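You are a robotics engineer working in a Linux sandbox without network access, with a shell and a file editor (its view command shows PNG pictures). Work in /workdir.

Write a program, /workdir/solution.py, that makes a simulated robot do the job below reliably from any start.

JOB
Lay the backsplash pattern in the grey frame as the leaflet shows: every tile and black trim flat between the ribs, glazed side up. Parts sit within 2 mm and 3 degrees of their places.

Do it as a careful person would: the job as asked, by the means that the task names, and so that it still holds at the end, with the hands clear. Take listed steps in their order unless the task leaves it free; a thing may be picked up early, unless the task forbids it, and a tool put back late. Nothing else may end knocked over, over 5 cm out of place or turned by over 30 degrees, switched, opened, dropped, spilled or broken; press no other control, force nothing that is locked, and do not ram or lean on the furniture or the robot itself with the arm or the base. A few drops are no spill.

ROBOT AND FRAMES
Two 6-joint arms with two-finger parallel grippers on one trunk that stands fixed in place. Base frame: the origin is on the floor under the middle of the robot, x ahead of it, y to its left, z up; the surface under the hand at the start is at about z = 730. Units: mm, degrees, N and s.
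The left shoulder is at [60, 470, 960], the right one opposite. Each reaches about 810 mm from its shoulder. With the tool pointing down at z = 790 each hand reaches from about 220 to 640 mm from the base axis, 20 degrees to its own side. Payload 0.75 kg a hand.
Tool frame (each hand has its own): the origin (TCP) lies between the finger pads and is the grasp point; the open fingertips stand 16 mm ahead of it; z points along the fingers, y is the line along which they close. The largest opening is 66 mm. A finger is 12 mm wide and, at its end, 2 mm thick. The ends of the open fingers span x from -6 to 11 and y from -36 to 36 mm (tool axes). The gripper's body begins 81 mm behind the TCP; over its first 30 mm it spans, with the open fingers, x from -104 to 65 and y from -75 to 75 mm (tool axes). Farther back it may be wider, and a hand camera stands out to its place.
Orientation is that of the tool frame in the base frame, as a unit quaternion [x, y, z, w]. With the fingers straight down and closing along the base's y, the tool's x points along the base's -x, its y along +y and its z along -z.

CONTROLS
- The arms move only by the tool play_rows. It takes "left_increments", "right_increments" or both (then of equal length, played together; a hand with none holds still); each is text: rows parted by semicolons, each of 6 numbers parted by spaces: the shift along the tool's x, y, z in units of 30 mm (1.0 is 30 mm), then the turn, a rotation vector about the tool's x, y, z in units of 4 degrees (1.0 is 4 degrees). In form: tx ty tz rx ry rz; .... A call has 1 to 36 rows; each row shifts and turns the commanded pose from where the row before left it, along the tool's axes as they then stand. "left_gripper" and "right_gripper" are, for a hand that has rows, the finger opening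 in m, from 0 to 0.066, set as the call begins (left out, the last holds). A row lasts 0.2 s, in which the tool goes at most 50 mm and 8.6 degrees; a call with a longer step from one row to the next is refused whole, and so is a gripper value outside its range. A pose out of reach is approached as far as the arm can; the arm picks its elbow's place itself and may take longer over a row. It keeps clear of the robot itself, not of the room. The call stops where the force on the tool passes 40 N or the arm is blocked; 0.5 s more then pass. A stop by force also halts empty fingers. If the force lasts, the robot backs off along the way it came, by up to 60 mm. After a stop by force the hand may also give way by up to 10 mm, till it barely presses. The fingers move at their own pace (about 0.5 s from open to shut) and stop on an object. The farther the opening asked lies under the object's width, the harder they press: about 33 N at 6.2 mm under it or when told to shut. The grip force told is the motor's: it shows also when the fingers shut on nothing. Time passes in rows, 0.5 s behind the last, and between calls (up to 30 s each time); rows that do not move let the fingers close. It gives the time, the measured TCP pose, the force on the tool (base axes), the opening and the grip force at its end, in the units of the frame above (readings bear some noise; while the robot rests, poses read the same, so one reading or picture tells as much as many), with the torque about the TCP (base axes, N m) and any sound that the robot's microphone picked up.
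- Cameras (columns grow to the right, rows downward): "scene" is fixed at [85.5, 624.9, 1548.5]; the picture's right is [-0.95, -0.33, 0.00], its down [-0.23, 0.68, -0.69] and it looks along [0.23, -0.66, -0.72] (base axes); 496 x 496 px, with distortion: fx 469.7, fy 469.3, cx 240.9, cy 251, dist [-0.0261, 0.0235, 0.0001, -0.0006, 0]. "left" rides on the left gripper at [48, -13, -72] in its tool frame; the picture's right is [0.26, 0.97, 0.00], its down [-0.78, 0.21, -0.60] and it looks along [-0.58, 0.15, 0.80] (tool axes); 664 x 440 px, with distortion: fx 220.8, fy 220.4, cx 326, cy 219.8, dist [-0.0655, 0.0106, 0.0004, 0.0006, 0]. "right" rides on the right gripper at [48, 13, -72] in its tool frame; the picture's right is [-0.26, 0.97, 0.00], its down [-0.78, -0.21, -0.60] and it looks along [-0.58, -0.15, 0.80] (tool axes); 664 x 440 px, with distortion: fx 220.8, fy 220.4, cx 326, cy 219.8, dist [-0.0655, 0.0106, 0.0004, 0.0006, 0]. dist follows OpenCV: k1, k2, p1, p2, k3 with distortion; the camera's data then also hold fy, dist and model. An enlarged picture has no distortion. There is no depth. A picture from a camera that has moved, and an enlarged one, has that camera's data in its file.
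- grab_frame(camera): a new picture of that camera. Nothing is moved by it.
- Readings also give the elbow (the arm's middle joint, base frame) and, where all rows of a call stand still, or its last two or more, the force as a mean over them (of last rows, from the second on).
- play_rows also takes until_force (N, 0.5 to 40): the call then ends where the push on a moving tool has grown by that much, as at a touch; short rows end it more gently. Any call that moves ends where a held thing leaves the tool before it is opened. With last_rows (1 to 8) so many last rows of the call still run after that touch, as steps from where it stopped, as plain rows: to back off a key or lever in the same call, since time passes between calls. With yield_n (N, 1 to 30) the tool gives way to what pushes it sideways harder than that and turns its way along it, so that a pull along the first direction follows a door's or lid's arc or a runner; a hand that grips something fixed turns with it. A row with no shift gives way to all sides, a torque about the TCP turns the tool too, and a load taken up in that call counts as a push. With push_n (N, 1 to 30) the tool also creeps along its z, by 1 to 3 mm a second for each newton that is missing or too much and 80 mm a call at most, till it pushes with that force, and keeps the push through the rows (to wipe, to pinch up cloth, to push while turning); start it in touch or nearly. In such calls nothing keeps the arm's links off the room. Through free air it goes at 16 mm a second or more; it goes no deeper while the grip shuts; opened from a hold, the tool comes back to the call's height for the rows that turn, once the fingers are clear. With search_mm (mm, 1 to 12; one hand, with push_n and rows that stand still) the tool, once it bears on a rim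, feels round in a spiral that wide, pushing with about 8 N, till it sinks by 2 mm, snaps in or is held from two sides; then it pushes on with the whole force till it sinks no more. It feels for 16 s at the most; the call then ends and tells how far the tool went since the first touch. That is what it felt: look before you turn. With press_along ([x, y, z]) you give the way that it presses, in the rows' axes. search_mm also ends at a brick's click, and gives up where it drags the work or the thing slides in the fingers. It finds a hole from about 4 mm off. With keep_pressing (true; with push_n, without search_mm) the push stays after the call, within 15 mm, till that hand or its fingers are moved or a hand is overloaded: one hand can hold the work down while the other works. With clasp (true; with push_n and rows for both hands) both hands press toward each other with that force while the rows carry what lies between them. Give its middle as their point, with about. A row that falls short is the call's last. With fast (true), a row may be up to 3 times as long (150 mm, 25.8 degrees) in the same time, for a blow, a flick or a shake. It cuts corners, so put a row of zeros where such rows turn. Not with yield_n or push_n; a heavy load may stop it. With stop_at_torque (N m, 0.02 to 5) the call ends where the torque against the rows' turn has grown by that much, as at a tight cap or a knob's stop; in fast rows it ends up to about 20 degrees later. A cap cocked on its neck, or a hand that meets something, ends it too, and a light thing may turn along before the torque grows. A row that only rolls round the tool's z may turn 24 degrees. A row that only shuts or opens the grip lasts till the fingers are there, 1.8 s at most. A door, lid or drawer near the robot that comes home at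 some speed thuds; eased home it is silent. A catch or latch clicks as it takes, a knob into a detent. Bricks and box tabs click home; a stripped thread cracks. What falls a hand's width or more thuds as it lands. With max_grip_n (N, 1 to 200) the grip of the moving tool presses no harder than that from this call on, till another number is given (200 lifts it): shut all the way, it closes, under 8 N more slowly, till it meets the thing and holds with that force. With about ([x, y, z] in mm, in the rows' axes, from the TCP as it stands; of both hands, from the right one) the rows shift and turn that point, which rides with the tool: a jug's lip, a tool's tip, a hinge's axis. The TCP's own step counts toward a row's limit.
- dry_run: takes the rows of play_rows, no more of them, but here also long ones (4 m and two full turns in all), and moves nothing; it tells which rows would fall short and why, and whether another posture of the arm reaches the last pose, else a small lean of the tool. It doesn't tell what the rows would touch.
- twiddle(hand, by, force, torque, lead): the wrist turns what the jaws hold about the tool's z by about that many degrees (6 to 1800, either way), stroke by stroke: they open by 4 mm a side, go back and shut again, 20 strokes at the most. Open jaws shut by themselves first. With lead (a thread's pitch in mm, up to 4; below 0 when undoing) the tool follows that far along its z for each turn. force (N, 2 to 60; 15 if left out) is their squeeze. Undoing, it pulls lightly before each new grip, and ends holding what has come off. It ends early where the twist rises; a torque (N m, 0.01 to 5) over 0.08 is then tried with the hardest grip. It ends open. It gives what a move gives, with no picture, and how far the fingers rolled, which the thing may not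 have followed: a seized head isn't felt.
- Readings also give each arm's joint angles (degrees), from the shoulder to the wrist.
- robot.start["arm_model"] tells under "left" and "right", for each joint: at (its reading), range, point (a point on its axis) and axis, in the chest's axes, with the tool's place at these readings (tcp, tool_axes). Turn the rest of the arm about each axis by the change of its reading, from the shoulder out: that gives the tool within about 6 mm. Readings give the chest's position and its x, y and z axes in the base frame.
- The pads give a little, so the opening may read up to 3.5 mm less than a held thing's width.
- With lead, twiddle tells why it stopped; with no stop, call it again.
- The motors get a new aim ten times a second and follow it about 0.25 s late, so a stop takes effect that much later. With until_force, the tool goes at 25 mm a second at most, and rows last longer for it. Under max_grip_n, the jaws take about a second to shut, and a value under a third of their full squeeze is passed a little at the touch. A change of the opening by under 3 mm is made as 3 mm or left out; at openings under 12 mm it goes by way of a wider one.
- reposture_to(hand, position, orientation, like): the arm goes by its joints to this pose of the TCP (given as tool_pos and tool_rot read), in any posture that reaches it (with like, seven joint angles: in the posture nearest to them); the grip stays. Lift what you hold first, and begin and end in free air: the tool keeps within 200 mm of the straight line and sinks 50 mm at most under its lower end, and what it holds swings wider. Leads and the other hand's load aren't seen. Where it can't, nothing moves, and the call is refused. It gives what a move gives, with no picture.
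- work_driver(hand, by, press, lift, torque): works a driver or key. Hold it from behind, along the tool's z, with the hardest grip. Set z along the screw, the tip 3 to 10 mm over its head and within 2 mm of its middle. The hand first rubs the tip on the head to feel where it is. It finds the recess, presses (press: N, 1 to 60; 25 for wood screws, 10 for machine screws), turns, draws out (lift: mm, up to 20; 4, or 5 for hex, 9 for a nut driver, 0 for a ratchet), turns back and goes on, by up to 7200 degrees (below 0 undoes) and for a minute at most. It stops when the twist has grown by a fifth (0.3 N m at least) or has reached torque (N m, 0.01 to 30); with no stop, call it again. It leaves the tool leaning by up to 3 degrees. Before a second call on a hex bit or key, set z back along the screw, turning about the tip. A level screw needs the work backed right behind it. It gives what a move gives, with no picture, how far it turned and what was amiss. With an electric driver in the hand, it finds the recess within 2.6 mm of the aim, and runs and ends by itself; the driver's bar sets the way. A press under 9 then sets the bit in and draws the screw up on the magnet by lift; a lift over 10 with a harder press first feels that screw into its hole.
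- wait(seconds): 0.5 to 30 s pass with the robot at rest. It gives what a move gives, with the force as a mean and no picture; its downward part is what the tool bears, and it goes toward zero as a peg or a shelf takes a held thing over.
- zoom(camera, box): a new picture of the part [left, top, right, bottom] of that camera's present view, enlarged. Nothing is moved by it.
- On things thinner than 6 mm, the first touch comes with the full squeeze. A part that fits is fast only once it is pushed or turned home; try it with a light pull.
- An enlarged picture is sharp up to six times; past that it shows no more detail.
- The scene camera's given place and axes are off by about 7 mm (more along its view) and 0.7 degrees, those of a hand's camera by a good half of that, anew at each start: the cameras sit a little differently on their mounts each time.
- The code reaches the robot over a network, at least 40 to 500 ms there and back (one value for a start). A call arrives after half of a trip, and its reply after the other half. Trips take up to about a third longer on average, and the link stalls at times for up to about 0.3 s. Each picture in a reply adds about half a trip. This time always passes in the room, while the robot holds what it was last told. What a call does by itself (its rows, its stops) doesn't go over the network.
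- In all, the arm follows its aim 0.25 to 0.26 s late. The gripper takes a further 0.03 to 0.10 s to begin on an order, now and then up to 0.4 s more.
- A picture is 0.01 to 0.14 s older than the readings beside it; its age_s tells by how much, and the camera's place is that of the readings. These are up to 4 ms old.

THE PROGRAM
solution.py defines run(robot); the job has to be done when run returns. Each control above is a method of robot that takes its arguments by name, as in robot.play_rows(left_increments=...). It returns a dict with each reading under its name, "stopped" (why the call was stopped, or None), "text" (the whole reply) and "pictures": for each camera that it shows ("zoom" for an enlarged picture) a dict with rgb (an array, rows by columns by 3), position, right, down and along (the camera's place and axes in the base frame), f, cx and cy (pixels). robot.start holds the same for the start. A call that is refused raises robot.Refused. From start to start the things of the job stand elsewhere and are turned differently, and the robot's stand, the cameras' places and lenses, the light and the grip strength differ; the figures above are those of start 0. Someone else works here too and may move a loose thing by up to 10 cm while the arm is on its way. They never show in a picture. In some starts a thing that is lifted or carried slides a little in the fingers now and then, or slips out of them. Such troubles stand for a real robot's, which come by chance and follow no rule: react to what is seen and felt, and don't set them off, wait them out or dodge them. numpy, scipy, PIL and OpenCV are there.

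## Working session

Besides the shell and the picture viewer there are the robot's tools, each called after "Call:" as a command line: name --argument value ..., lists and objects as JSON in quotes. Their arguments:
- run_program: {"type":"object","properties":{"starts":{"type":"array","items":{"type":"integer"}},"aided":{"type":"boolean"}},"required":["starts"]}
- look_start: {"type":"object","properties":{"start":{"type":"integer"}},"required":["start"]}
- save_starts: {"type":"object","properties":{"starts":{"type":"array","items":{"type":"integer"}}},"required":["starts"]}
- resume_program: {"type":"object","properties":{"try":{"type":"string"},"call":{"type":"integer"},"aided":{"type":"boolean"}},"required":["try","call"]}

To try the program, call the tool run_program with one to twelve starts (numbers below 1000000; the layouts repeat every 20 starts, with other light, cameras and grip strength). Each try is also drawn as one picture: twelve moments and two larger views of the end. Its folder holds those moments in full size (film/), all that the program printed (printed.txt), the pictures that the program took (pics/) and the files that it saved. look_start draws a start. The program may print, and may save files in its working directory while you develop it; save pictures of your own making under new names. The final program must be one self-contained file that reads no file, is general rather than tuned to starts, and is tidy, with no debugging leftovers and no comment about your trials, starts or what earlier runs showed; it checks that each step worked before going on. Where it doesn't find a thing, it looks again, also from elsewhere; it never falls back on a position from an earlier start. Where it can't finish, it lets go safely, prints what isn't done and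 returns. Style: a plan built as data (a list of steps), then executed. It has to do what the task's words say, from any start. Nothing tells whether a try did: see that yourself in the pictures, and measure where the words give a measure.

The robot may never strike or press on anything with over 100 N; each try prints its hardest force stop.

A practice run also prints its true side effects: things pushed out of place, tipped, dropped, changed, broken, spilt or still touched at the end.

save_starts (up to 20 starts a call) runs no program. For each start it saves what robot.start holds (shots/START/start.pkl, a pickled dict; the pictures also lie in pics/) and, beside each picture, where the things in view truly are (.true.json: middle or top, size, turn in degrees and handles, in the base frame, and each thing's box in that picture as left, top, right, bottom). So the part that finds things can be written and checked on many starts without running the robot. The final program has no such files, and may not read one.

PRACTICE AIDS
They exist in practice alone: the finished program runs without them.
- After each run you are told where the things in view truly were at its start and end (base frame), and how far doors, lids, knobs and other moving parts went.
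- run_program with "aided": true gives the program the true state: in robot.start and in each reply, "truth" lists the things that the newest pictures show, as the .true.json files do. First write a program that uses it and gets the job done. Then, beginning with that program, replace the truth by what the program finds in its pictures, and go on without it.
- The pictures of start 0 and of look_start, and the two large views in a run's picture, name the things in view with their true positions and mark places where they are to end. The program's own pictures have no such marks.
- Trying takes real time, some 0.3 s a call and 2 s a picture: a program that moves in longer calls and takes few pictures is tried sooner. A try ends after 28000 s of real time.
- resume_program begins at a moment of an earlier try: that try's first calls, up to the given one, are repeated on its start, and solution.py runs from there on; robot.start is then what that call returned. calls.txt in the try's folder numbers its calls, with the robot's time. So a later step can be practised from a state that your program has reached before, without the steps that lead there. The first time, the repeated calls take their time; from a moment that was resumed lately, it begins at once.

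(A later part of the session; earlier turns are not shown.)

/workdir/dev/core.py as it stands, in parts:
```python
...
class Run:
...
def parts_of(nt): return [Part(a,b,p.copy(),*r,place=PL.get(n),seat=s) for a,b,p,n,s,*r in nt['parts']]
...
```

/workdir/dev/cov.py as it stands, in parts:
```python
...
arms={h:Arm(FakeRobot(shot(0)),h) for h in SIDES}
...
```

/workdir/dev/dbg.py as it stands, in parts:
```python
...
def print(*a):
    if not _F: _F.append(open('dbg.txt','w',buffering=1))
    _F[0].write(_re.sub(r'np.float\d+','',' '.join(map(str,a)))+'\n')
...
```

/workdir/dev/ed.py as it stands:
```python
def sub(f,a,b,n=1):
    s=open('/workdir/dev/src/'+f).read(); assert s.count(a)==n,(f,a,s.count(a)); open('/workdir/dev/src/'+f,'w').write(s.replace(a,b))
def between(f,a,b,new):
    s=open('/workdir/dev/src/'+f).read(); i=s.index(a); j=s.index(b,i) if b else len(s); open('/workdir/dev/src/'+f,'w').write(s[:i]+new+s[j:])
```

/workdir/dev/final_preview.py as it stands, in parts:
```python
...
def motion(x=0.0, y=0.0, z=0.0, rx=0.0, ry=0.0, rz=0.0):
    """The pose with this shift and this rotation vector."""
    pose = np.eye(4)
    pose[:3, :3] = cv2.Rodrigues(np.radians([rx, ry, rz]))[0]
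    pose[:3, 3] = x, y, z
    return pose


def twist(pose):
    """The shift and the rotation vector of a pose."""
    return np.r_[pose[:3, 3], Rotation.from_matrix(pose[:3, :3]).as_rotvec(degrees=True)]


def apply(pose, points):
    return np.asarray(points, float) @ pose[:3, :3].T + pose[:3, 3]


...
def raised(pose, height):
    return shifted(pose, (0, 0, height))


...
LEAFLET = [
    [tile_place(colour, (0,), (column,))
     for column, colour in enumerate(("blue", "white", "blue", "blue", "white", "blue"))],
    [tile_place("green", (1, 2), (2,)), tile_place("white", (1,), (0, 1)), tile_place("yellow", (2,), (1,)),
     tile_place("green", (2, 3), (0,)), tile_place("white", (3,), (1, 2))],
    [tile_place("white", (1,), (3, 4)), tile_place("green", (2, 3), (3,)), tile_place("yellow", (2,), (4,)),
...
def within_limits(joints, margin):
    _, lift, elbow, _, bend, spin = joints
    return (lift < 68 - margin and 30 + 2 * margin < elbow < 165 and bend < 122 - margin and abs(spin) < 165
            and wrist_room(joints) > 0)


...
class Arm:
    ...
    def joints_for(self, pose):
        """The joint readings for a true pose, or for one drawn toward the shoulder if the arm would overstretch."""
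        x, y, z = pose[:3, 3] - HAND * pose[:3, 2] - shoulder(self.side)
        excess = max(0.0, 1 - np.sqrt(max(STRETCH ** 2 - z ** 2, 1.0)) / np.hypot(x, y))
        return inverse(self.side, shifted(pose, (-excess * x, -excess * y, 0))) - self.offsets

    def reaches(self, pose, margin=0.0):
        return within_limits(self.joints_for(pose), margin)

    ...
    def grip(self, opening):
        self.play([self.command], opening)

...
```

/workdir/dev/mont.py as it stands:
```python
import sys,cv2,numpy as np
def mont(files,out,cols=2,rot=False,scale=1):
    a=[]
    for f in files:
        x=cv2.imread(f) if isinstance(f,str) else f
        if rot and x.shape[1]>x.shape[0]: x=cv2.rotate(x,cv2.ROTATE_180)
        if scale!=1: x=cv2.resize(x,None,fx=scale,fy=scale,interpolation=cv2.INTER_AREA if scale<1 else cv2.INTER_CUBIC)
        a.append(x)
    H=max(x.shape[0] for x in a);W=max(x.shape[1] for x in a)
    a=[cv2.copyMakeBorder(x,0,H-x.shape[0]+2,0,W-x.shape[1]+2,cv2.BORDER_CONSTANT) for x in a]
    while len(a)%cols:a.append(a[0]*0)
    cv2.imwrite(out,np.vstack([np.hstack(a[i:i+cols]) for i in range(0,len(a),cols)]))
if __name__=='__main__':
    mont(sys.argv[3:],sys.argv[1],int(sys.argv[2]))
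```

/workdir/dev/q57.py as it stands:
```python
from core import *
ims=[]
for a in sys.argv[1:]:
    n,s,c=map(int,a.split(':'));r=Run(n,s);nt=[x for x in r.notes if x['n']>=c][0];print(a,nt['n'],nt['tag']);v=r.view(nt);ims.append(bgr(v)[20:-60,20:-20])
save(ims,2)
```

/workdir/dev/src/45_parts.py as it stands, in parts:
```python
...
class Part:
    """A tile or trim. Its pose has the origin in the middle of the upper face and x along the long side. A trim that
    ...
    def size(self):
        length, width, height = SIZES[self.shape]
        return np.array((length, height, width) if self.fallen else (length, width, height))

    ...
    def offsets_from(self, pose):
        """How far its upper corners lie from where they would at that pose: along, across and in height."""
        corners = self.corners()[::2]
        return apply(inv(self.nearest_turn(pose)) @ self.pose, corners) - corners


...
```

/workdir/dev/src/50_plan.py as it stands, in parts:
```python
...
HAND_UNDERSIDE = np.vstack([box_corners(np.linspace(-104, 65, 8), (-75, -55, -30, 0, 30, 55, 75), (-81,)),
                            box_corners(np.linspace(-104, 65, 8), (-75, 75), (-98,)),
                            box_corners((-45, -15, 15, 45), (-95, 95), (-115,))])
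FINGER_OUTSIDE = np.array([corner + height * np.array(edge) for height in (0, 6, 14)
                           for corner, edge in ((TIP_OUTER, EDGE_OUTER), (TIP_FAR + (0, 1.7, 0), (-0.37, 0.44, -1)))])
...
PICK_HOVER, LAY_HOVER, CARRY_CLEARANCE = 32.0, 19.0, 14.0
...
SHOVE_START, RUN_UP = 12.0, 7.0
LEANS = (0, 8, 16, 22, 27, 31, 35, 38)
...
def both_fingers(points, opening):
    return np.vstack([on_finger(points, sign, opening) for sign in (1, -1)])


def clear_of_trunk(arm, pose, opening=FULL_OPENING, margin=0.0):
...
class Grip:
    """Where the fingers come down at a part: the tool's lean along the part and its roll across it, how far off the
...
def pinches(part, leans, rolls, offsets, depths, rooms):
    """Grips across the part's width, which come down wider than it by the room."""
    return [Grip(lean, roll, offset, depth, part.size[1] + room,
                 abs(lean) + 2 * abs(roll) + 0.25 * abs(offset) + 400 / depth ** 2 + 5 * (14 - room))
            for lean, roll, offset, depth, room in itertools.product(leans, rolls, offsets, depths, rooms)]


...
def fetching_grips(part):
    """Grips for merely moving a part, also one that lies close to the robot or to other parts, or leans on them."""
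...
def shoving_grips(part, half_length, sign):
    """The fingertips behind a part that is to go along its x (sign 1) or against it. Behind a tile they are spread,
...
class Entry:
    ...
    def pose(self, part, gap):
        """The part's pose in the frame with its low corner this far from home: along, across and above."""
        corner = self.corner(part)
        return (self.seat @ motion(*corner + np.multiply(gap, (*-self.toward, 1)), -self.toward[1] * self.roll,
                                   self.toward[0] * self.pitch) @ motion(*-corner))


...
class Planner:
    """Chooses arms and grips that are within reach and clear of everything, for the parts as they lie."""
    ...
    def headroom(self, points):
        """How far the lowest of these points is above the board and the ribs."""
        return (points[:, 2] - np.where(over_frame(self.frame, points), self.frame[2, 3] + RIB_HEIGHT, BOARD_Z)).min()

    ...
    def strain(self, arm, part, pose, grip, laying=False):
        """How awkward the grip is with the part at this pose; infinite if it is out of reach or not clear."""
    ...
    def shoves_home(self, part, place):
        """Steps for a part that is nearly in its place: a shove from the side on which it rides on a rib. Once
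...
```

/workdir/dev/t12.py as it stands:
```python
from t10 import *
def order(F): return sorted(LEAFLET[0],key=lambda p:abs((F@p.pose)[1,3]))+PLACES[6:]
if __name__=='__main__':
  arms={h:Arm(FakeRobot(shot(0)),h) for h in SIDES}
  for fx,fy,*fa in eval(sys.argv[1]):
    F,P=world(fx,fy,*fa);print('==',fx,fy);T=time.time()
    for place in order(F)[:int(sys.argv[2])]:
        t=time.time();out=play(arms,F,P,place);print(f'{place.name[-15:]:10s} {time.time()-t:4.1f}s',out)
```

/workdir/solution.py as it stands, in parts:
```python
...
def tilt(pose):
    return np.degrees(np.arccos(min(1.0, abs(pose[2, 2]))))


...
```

View /workdir/v/a.png

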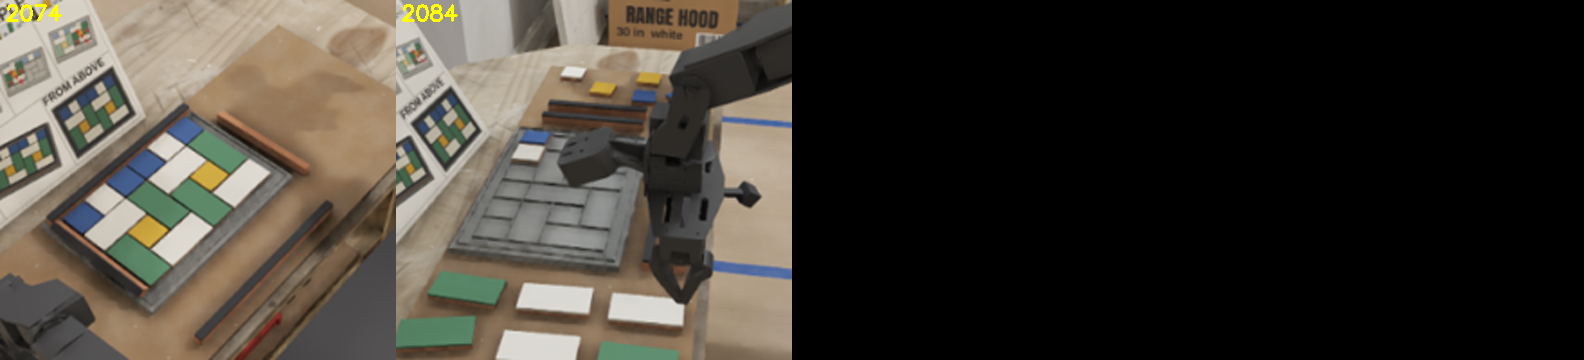

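```bash
cd /workdir/dev; python3 - <<'E'
from core import *
r=Run(42,2074)
for nt in r.notes:
    if 660<nt['n']<700: print(nt['n'],nt['tag'],nt['side'])
t=[l[2]['truth'] for l in r.log if l[2].get('truth')]
for tt in t[::-1]:
    x=[x for x in tt if 'trim' in x['name']]
    if len(x)>=3: 
        for y in x: print(y)
        break
E
python3 q57.py 42:2074:668 42:2074:670 42:2074:672 42:2074:674 42:2074:676 42:2074:678
```

```text
666 at left
669 at right
671 at right
673 at right
675 at right
677 at right
680 at left
683 at right
685 at right
687 at right
689 at right
691 at right
693 at right
695 at right
697 at right
699 at right
42:2074:668 669 at
42:2074:670 671 at
42:2074:672 673 at
42:2074:674 675 at
42:2074:676 677 at
42:2074:678 680 at
```

View /workdir/v/a.png

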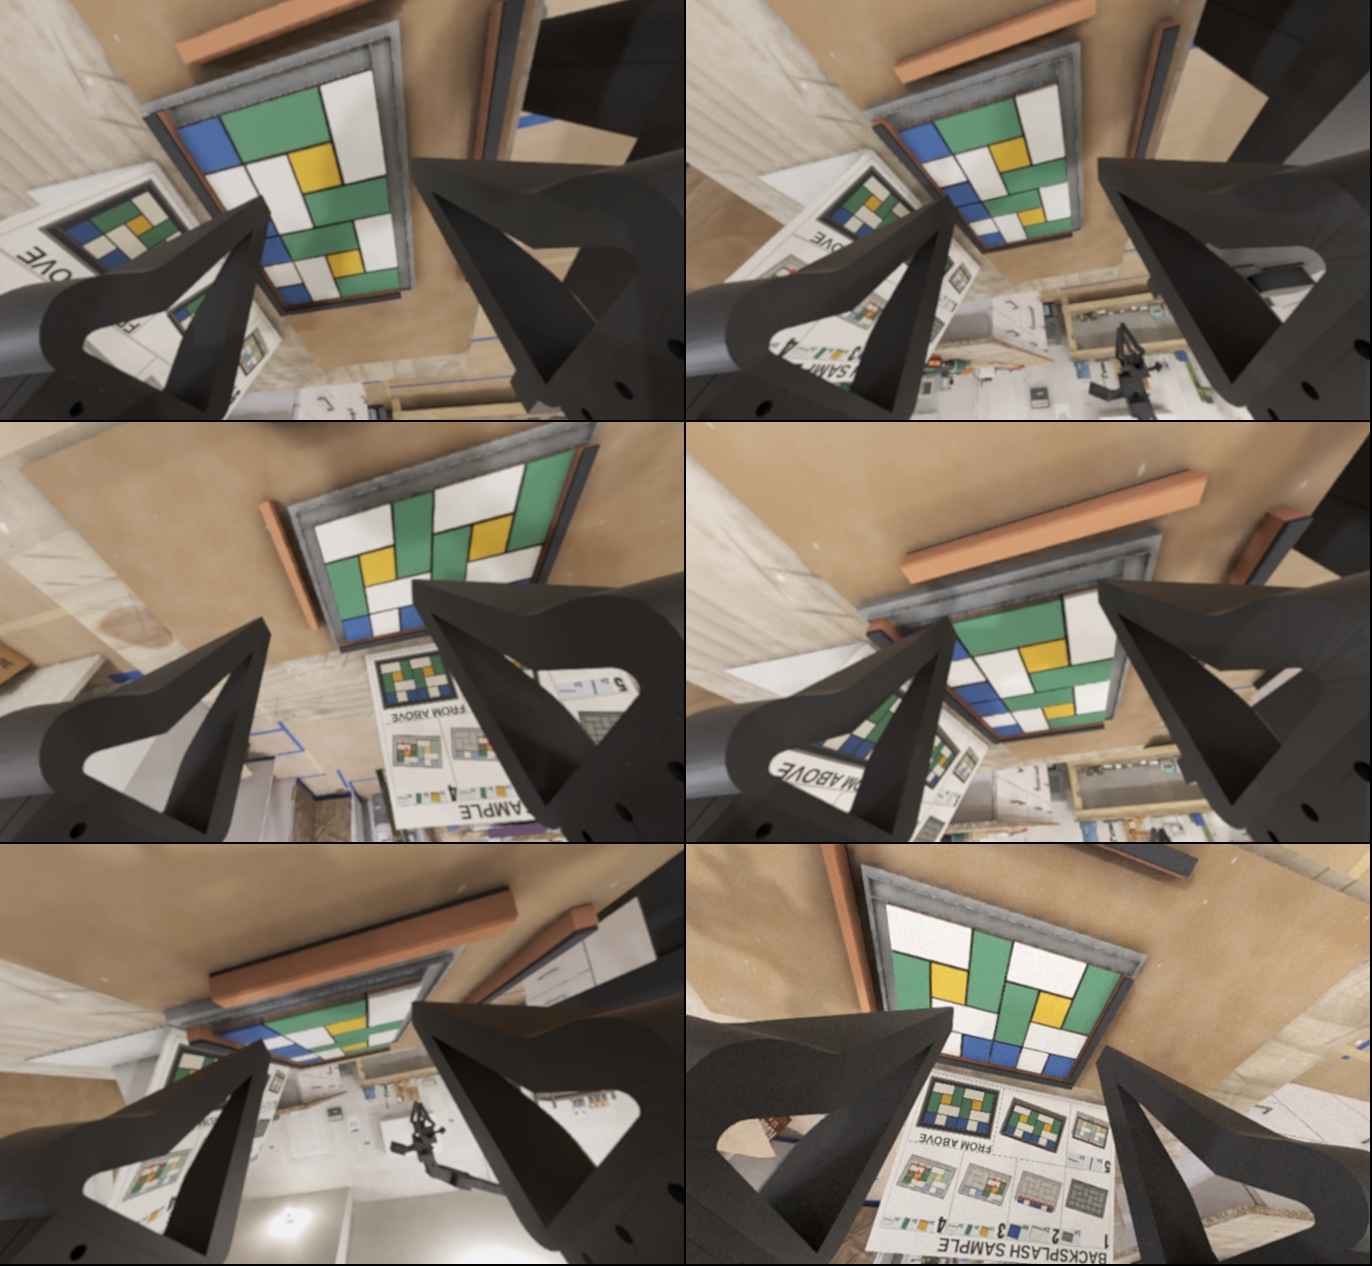

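```bash
cd /workdir/dev; cat cov4.py; cat core.py; cat cov3.py; cat mk.sh rn.sh
```

```text
from cov import *
def why(pl,arm,part,pose,grip):
    tool=pose@grip.tool;j=arm.joints_for(tool)
    if not(within_limits(j,1) and arm.reaches(raised(tool,PICK_HOVER),.5)): return 'reach'
    if not clear_of_trunk(arm,tool,grip.opening): return 'trunk'
    body=apply(tool,HAND_UNDERSIDE);tips=[both_fingers(FINGER_OUTSIDE,w) for w in (min(part.size[1],grip.opening),grip.opening)]
    if pl.headroom(body)<8: return 'body'
    if pl.headroom(apply(tool,np.vstack(tips)))<1: return 'tips'
    return 'ok' if pl.strain(arm,part,pose,grip)<np.inf else 'parts'
cs=[c for f in sys.argv[1:] for c in pickle.load(open(f,'rb'))]
for F,ps,i,name in cs:
    Q=parts_of(dict(parts=ps));q=Q[i];pl=Planner(list(arms.values()),F,motion(*F[:3,3]),Q,Counter());print(F[:2,3],describe(F,q))
    out=[]
    for roll in (0,5,-5,10,-10,14,-14):
        for d0 in (3.5,):
            gs=pinches(q,(-25,-15,0,8,16,22,27,31,35,38),(roll,),(0,12,-12),(d0+22.5*np.sin(np.radians(abs(roll))),),(8,))
            c=Counter(why(pl,a,q,q.pose@motion(rz=t),g) for a in arms.values() for t in q.turns for g in gs);c.pop('reach',0);out.append(f'{roll}:'+','.join(f'{k}{v}' for k,v in c.items()))
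    print('   ',*out)
import glob,os,pickle,json,sys,time
_d=os.path.dirname(os.path.abspath(__file__))
for _f in sorted(glob.glob(_d+'/src/[0-9]*.py')): exec(compile(open(_f).read(),_f,'exec'))
from mont import mont
np.set_printoptions(precision=2,suppress=True,linewidth=200)
class FakeRobot:
    def __init__(s,start): s.start=start
def bgr(v,k=1): return cv2.resize(v.rgb[...,::-1].astype(np.uint8),None,fx=k,fy=k,interpolation=cv2.INTER_CUBIC)
def dots(v,im,X,col=(0,0,255),k=1):
    for u in v.project(X[X[:,2]>10]):
        if abs(u).max()<5000: cv2.circle(im,tuple((((u+.5)*k-.5)*16).astype(int)),10,col,-1,cv2.LINE_AA,4)
    return im
def outl(im,m,col=(0,255,0)):
    cv2.drawContours(im,cv2.findContours(m.astype(np.uint8),cv2.RETR_LIST,cv2.CHAIN_APPROX_NONE)[0],-1,col,1);return im
def shot(s): return pickle.load(open(f'/workdir/shots/{s}/start.pkl','rb'))
class Run:
    def __init__(s,n,st=None):
        s.dir=glob.glob(f'/workdir/runs/{n:03d}_start{"*" if st is None else st}')[0];s.log,s.notes=pickle.load(open(s.dir+'/log.pkl','rb'))
        import re;m=re.findall(r'^calls (\d+)',open((glob.glob(s.dir+'/dbg.txt')+[s.dir+'/printed.txt'])[0]).read(),re.M);k=int(m[-1])+1-len(s.log) if m else 0
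        grabs=[i for i,l in enumerate(s.log) if l[0]=='grab_frame']
        if len(grabs)==len(s.notes):
            for i,nt in list(zip(grabs,s.notes))[::-1]: nt['i']=i
            out=[];last=0
            for nt in s.notes:
                seg=s.log[last:nt['i']+1];last=nt['i']+1;pad=nt['n']+1-len(out)-len(seg);out+=(seg[:1]+[('x',{},{},0)]*pad+seg[1:]) if len(seg)>1 else [('x',{},{},0)]*pad+seg
            s.log=out+s.log[last:]
        else: s.log=s.log[:1]+[('x',{},{},0)]*k+s.log[1:]
    def note(s,n): return [x for x in s.notes if x['n']==n][0]
    def picture(s,i,cam=None):
        k=cam or list(s.log[i][2]['pictures'])[0];p=dict(s.log[i][2]['pictures'][k]);p['rgb']=cv2.imread(s.file(i,k))[...,::-1].copy();return p
    def file(s,i,k):
        if i==0: return f'{s.dir}/pics/000_{k}.png'
        fs=sorted((f for f in glob.glob(s.dir+'/pics/*.png') if '/000_' not in f),key=lambda f:int(os.path.basename(f).split('_')[0]))
        return fs[-sum(1 for l in s.log[i:] if l[2].get('pictures'))]
    def reply(s,i):
        while i and 'left_tool_pos' not in s.log[i][2]: i-=1
        return s.log[i][2] if 'left_tool_pos' in s.log[i][2] else shot(0)
    def view(s,nt):
        a=Arm(FakeRobot(s.reply(nt['n'])),nt['side']);a.offsets=nt['off'].copy();a.mount_error=nt['me'].copy();a.grey=nt['grey'];return View(a,s.picture(nt['n']))
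    def commands(s,h):
        T=reading(s.log[0][2],h)
        for i,(n,kw,r,_) in enumerate(s.log):
            if n=='play_rows' and h+'_increments' in kw:
                for row in kw[h+'_increments'].split(';'): T=T@motion(*np.array(row.split(),float)*[30,30,30,4,4,4])
                yield i,T,reading(r,h),r
def show_part(v,p,pose,m=None,k=2,crop=True,others=()):
    m=v.covered() if m is None else m
    es=list(part_edges(v,p,pose,m,others));im=show_edges(v,pose,es,k,4);e=es[0]
    outl(im,cv2.resize(m.astype(np.uint8),None,fx=k,fy=k,interpolation=cv2.INTER_NEAREST),(255,128,0))
    if crop:
        u=v.project(apply(pose,e.points));c=((u.clip(0,[im.shape[1]/k,im.shape[0]/k]).min(0)+u.clip(0,[im.shape[1]/k,im.shape[0]/k]).max(0))/2*k).astype(int)
        x0=int(np.clip(c[0]-260,0,max(0,im.shape[1]-520)));y0=int(np.clip(c[1]-220,0,max(0,im.shape[0]-440)));im=im[y0:y0+440,x0:x0+520]
    return im
def say(*a):
    if os.environ.get('V'): print('  ',*a)
PL={p.name:p for p in itertools.chain(*LEAFLET)}
def parts_of(nt): return [Part(a,b,p.copy(),*r,place=PL.get(n),seat=s) for a,b,p,n,s,*r in nt['parts']]
def save(ims,cols=2,name='a',scale=1): mont(ims,f'/workdir/v/{name}.png',cols,scale=scale)
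def show_edges(v,pose,sets,k=2,reach=3):
    im=bgr(v,k)
    for e in sets:
        X=apply(pose,e.points);ok=(X[:,2]>15)&(norm(X,axis=1)<2.3*v.focal)&~v.at(e.hidden,v.project(X));dots(v,im,X[ok],(0,0,255),k)
        for u in e.find(v,pose,reach)[2]: cv2.circle(im,tuple((((u+.5)*k-.5)*16).astype(int)),12,(0,255,0),-1,cv2.LINE_AA,4)
    return im
from cov import *
rng=np.random.default_rng(0)
cs=[c for f in sys.argv[1:] for c in pickle.load(open(f,'rb'))]
for F,ps,i,name in cs:
    Q=parts_of(dict(parts=ps));q=Q[i];d=describe(F,q);t=time.time()
    s=Planner(list(arms.values()),F,motion(*F[:3,3]),Q,Counter()).next_step(PL[name])
    print(F[:2,3],name[-15:],d,s and f'{s.arm.side} {s.grip.lean}/{s.grip.roll}/{s.grip.depth}',chain(F,Q,q,PL[name],rng),f'{time.time()-t:.1f}s',flush=True)
#!/bin/sh
# dev build: sources + harness + experiment
cd /workdir/dev; cat src/[0-9]*.py dbg.py "$@" > ../solution.py; python3 -c "import ast;ast.parse(open('../solution.py').read())"
#!/bin/sh
# ./rn.sh FOLDER CALL LOST COUNT : go on from the picture taken at that call
cd /workdir/dev; echo "FOLDER='$1';CALL=$2;LOST=$3;COUNT=[0]*$4" > /tmp/r.py; ./mk.sh /tmp/r.py e32.py
```

```bash
cd /workdir/dev; cat cov.py; cat > q110.py <<'E'
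from cov import *
def why(pl,arm,part,pose,grip):
    tool=pose@grip.tool;j=arm.joints_for(tool)
    if not(within_limits(j,1) and arm.reaches(raised(tool,PICK_HOVER),.5)): return 'reach'
    if not clear_of_trunk(arm,tool,grip.opening): return 'trunk'
    body=apply(tool,HAND_UNDERSIDE);tips=[both_fingers(FINGER_OUTSIDE,w) for w in (min(part.size[1],grip.opening),grip.opening)]
    if pl.headroom(body)<8: return 'body'
    if pl.headroom(apply(tool,np.vstack(tips)))<1: return 'tips'
    return 'ok' if pl.strain(arm,part,pose,grip)<np.inf else 'parts'
r=Run(42,2084);nt=r.notes[-1]
for h in arms:
    x=[n for n in r.notes if n['side']==h][-1];arms[h].offsets=x['off']
Q=parts_of(nt);F=nt['frame'];print(twist(F))
q=Part('blue','square',motion(625.75,-24.01,766.72,-1.74,-10.65,179.35),stray=True)
Q=[p for p in Q if norm((p.pose-q.pose)[:2,3])>10]+[q]
pl=Planner(list(arms.values()),F,motion(*F[:3,3]),Q,Counter())
place=LEAFLET[0][5];print(q.offsets_from(F@place.pose),[(p.colour,p.pose[:3,3]) for p in Q if p.place])
print([l for l in [x for l in r.log for x in l[2].get('truth') or [] if 'blue' in x['name']][-4:]])
for a in arms.values():
    print(a.side,Counter(why(pl,a,q,q.pose@motion(rz=t),g) for t in q.turns for g in fetching_grips(q)))
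    for way in (0,90,180,270):
      for sign in (1,-1):
        turn=(way+90-90*sign)%360
        print(way,sign,Counter(why(pl,a,q,q.pose@motion(rz=turn),g) for g in shoving_grips(q,22.5,sign)))
print(pl.shoves_home(q,place))
E
python3 q110.py
```

```text
# planner coverage for parts dropped along the real carry paths: cov.py SEED "[(fx,fy)..]" N [tile|trim]
from t12 import *
from scipy.optimize import linprog
from copy import deepcopy
arms={h:Arm(FakeRobot(shot(0)),h) for h in SIDES}
from scipy.spatial import cKDTree
_R=cKDTree(sample_lines(rib_lines(),1.0,0.0)[0][:,:2])
def rest(p,F,P,xy,yaw):
    L,W,H=p.size;g=box_corners(np.linspace(-L/2+.8,L/2-.8,int(L/1.5)),np.linspace(-W/2+.8,W/2-.8,int(W/1.5)),(0,));T=motion(*xy,0,rz=yaw);X=apply(T,g)
    h=np.where(over_frame(F,X),754.,742.);d=_R.query(apply(inv(F),X)[:,:2])[0];h[d<1.0]=759
    for o in P:
        if o is not p:
            m=o.spans(X);n=o.pose[:3,2];h=np.where(m,np.maximum(h,o.pose[2,3]-((X-o.pose[:3,3])[:,:2]@n[:2])/n[2]),h)
    k=h>742;k[[0,int(W/1.5)-1,-int(W/1.5),-1]]=True
    r=linprog([1,0,0],A_ub=-np.c_[np.ones(k.sum()),g[k,:2]],b_ub=-h[k],bounds=[(None,None)]*3).x
    pitch,roll=-np.degrees(np.arctan(r[1])),np.degrees(np.arctan(r[2]))
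    p.pose=T@motion(z=r[0])@motion(ry=pitch)@motion(rx=roll)@motion(z=H)
    return roll,pitch
def settle(p,F,P,xy,yaw,rng):
    roll,pitch=rest(p,F,P,xy,yaw)
    if p.is_trim and abs(roll)>25 and not p.fallen:
        p.fallen=-int(np.sign(roll));xy=xy+motion(rz=yaw)[:2,1]*p.fallen*14;roll,pitch=rest(p,F,P,xy,yaw)
    for k in range(12):
        if tilt(p.pose)<32: break
        xy=xy+3*p.pose[:2,2]/norm(p.pose[:2,2]);rest(p,F,P,xy,yaw)
def do(s,F,P,place,rng):
    p=s.part;p.stray=True
    if s.action=='lay':
        if p.is_trim:
            p.pose=F@replace(s.target,roll=0).pose(p,(s.target.slack[0],0,0));return False
        return True
    if s.action=='put_down': p.pose=s.target
    if s.action=='clear_away': p.pose=s.target[0]
    if s.action=='stand_up': p.pose=s.target[1].target;p.fallen=0
    if s.action=='shove':
        q=p.pose@motion(rz=s.turn)@motion(s.target)@motion(rz=-s.turn)
        if norm((q-F@place.pose)[:2,3])<6 and not p.fallen and abs(wrap(heading(inv(F@place.pose)@q),360/len(p.turns)))<8: return True
        settle(p,F,P,q[:2,3],heading(q),rng)
    return False
def chain(F,P,p,place,rng):
    seq='';fails=Counter()
    for it in range(8):
        s=Planner(list(arms.values()),F,motion(*F[:3,3]),P,fails).next_step(place)
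        if not s: return seq+'NONE'
        seq+={'lay':'L','put_down':'p','shove':'s','stand_up':'U','clear_away':'c'}[s.action]+('' if s.part is p else '!')
        if s.action=='shove': fails['shove']+=1
        if s.action=='lay': return seq if s.part is p else seq+'OTHER'
        if do(s,F,P,place,rng): return seq
    return seq+'LOOP'
def cases(fx,fy,fa,n,kind,rng):
    F,P=world(fx,fy,fa)
    for place in order(F):
        for it in range(4):
            s=Planner(list(arms.values()),F,motion(*F[:3,3]),P,Counter()).next_step(place);p=s.part
            if s.action=='shove': break
            a=p.pose@motion(rz=s.turn);b=F@s.target.seat if s.action=='lay' else s.target
            if p.is_trim==(kind=='trim'):
              for k in range(n):
                t=np.clip(rng.uniform(-0.1,1.15),0,1);Q=deepcopy(P);q=Q[P.index(p)];q.stray=True
                bearing=inverse(s.arm.side,a)[0];turn=wrap(heading(b)-bearing)-wrap(heading(a)-bearing)
                if p.is_trim and rng.random()<0.3: q.fallen=int(rng.choice((1,-1)))
                settle(q,F,Q,(a+t*(b-a))[:2,3]+rng.normal(size=2)*7,heading(a)+t*turn+rng.normal()*(4 if p.is_trim else 12),rng)
                yield F,Q,q,place,t
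            if s.action=='lay': break
            do(s,F,P,place,rng)
        p.pose=F@place.pose;p.place=place;p.seat=place.pose;p.fallen=0
def describe(F,q): 
    n=q.pose[:3,2];return f'{q.shape} f{q.fallen} at {twist(inv(F)@q.pose)[:3].round()} yaw {heading(q.pose):.0f} normal {np.degrees(np.arcsin(n[:2])).round()}'
if __name__=='__main__':
    rng=np.random.default_rng(int(sys.argv[1]));bad=[];N=Counter()
    for fx,fy,*fa in eval(sys.argv[2]):
        T=time.time();C=Counter()
        for F,Q,q,place,t in cases(fx,fy,fa[0] if fa else 0,int(sys.argv[3]),sys.argv[4],rng):
            keep=deepcopy((F,Q,Q.index(q),place));d=describe(F,q);r=chain(F,Q,q,place,rng);C[r]+=1
            if r[-4:] in('NONE','LOOP','THER'): print((fx,fy),place.name[-15:],f't {t:.2f}',d,r,flush=True);bad.append(keep)
        print('==',fx,fy,round(time.time()-T),'s',sum(C.values()),dict(C.most_common()),flush=True)
    pickle.dump([(F,[(p.colour,p.shape,p.pose,p.place and p.place.name,p.seat,p.fallen,p.stray) for p in Q],i,pl.name) for F,Q,i,pl in bad],open(f'bad_{sys.argv[4]}_{sys.argv[1]}.pkl','wb'))
[553.64  93.73 753.44   0.     0.     0.1 ]
[[-0.04 -1.78  4.37]
 [ 0.24 -2.1  -0.95]
 [-0.05 -2.17  3.52]
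 [ 0.23 -2.49 -1.81]] [('white', array([624.58,  21.53, 765.44]))]
[]
left Counter({'reach': 768})
0 1 Counter({'reach': 80})
0 -1 Counter({'reach': 80})
90 1 Counter({'reach': 80})
90 -1 Counter({'reach': 80})
180 1 Counter({'reach': 80})
180 -1 Counter({'reach': 80})
270 1 Counter({'reach': 80})
270 -1 Counter({'reach': 80})
right Counter({'reach': 765, 'tips': 3})
0 1 Counter({'reach': 80})
0 -1 Counter({'reach': 80})
90 1 Counter({'reach': 80})
90 -1 Counter({'reach': 80})
180 1 Counter({'reach': 68, 'tips': 6, 'ok': 5, 'parts': 1})
180 -1 Counter({'reach': 67, 'body': 5, 'ok': 3, 'tips': 3, 'parts': 2})
270 1 Counter({'reach': 74, 'tips': 5, 'body': 1})
270 -1 Counter({'reach': 74, 'body': 4, 'tips': 2})
[]
```

```bash
cd /workdir/dev; cat >> q110.py <<'E'
print()
part=q
for roll0 in (24,30,34,38):
  for sign in (1,-1):
    turn=(90+90-90*sign)%360
    gs=[Grip(sign * lean, roll, -sign * (22.5 + SHOVE_START + max(0, -10 - lean) * depth / 25), depth,0.0,0) for lean in (-30,-20,-10,0,10,20) for roll in (roll0,-roll0) for depth in (7,3.5)]
    out=[(g.lean*sign,g.roll,g.depth,why(pl,arms['right'],q,q.pose@motion(rz=turn),g)) for g in gs]
    print(roll0,sign,[o for o in out if o[-1]!='reach'])
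E
python3 q110.py | tail -9
```

```text
24 1 []
24 -1 []
30 1 []
30 -1 []
34 1 []
34 -1 []
38 1 [(-30, 38, 3.5, 'body')]
38 -1 [(-30, -38, 3.5, 'body')]
```

```bash
cd /workdir/dev; python3 - <<'E'
from ed import *
between('50_plan.py','''    upright = pinches(part, LEANS + (-15, -25) * int(''','''def shoving_grips(''','''    leans = LEANS + (-15, -25) if tilt(part.pose) > 12 else LEANS
    grips = pinches(part, leans, (0,), offsets, depths, (14, 8))
    if part.is_trim:
        grips += pinches(part, (0, 16, 27, 35), (10, -10, 15, -15, 20, -20, 26, -26), offsets[:1], depths[-1:], (8,))
    elif part.stray:
        grips += pinches(part, (0, 22, 38, 44), (5, -5, 9, -9), offsets, (7.0,), (8,))
    return grips


''')
E
grep -n "WORKSPACE" src/*.py; cat fin.py; python3 fin.py; cd ..; wc -l solution.py; diff dev/final_v1.py solution.py; grep -n "DEV\|say(\|snap(\|open(\|pickle\|truth" solution.py
```

```text
src/47_frame.py:65:WORKSPACE = (480.0, 20.0, FLOOR_Z)
src/47_frame.py:73:        self.frame_state = np.array([*WORKSPACE, 0.0])
# builds the final file from the sources
import glob,re,ast
s=''.join(open(f).read() for f in sorted(glob.glob('/workdir/dev/src/[0-9]*.py')))
s='\n'.join(l for l in s.split('\n') if not l.endswith('# DEV'))
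s=s.replace('def look(self, arm, tag="")','def look(self, arm)').replace('def look(self, tag="", at_part=True)','def look(self, at_part=True)')
s=s.replace('self.cell.look(self.arm, tag)','self.cell.look(self.arm)')
s=re.sub(r'\.look\(([\w.]+), "\w+"\)',r'.look(\1)',s)
s=re.sub(r'\.look\("\w+", ',r'.look(',s)
s=re.sub(r'\.look\("\w+"\)',r'.look()',s)
s=s.replace('''        view = View(arm, self.robot.grab_frame(camera=arm.side)["pictures"][arm.side])
        return view''','''        return View(arm, self.robot.grab_frame(camera=arm.side)["pictures"][arm.side])''')
s=s.replace('''    for number, (name, action, arguments) in enumerate(PLAN):''','''    for number, (name, action, arguments) in enumerate(PLAN):''')
s=re.sub(r'\n{4,}','\n\n\n',s)
s=re.sub(r'([^\n])\n\n(def |class |@dataclass|# ------)',r'\1\n\n\n\2',s)
s=re.sub(r'(# -{20,}[^\n]*)\n\n\n',r'\1\n\n',s)
s=s.rstrip('\n')+'\n'
ast.parse(s)
assert 'say(' not in s and 'DEV' not in s and 'tag' not in re.sub(r'stage','',s), [l for l in s.split('\n') if 'say(' in l or 'tag' in l.replace('stage','')]
import sys
open(sys.argv[1] if len(sys.argv)>1 else '/workdir/solution.py','w').write(s)
print(len(s.split('\n')),'lines; long:',[i+1 for i,l in enumerate(s.split('\n')) if len(l)>120])
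2059 lines; long: []
2058 solution.py
939a940
>     by_the_rim = part.stray and over_frame(frame, apply(part.pose, part.grid(15))).any()
945c946
<             and not (part.face == "black" and (clay_beyond > 0.5 or part.stray and clay_below < 0.3)))
---
>             and not (part.face == "black" and (clay_beyond > 0.5 or by_the_rim and clay_below < 0.3)))
1147c1148
<     """Grips for merely moving a part, also one that lies close to the robot or to other parts."""
---
>     """Grips for merely moving a part, also one that lies close to the robot or to other parts, or leans on them."""
1150,1152c1151,1157
<     rolls = (10, -10, 15, -15, 20, -20, 26, -26) if part.is_trim else ()
<     return (pinches(part, LEANS, (0,), offsets, depths, (14, 8))
<             + pinches(part, (0, 16, 27), rolls, offsets[:1], depths[-1:], (8,)))
---
>     leans = LEANS + (-15, -25) if tilt(part.pose) > 12 else LEANS
>     grips = pinches(part, leans, (0,), offsets, depths, (14, 8))
>     if part.is_trim:
>         grips += pinches(part, (0, 16, 27, 35), (10, -10, 15, -15, 20, -20, 26, -26), offsets[:1], depths[-1:], (8,))
>     elif part.stray:
>         grips += pinches(part, (0, 22, 38, 44), (5, -5, 9, -9), offsets, (7.0,), (8,))
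>     return grips
1424,1425c1429,1431
<         shifts = [*itertools.product((15, 30, 50), (0, 90, 180, 270)),
<                   *itertools.product((0.38 * part.size[0], 0.6 * part.size[0]), (0, 180))]
---
>         longest = max(50.0, 0.6 * part.size[0])
>         lengthwise = (0.38 * part.size[0], longest) if part.is_trim else (80, 120, 170, 230)
>         shifts = [*itertools.product((15, 30, 50), (0, 90, 180, 270)), *itertools.product(lengthwise, (0, 180))]
1427a1434,1435
>             if not over_frame(self.frame, apply(goal, part.grid())).any():
>                 goal = motion(*goal[:2, 3], BOARD_Z + part.size[2], rz=heading(goal))
1431c1439
<                 steps = self.shoves(part, way, distance + 2)
---
>                 steps = self.shoves(part, way, min(distance, longest) + 2)
```

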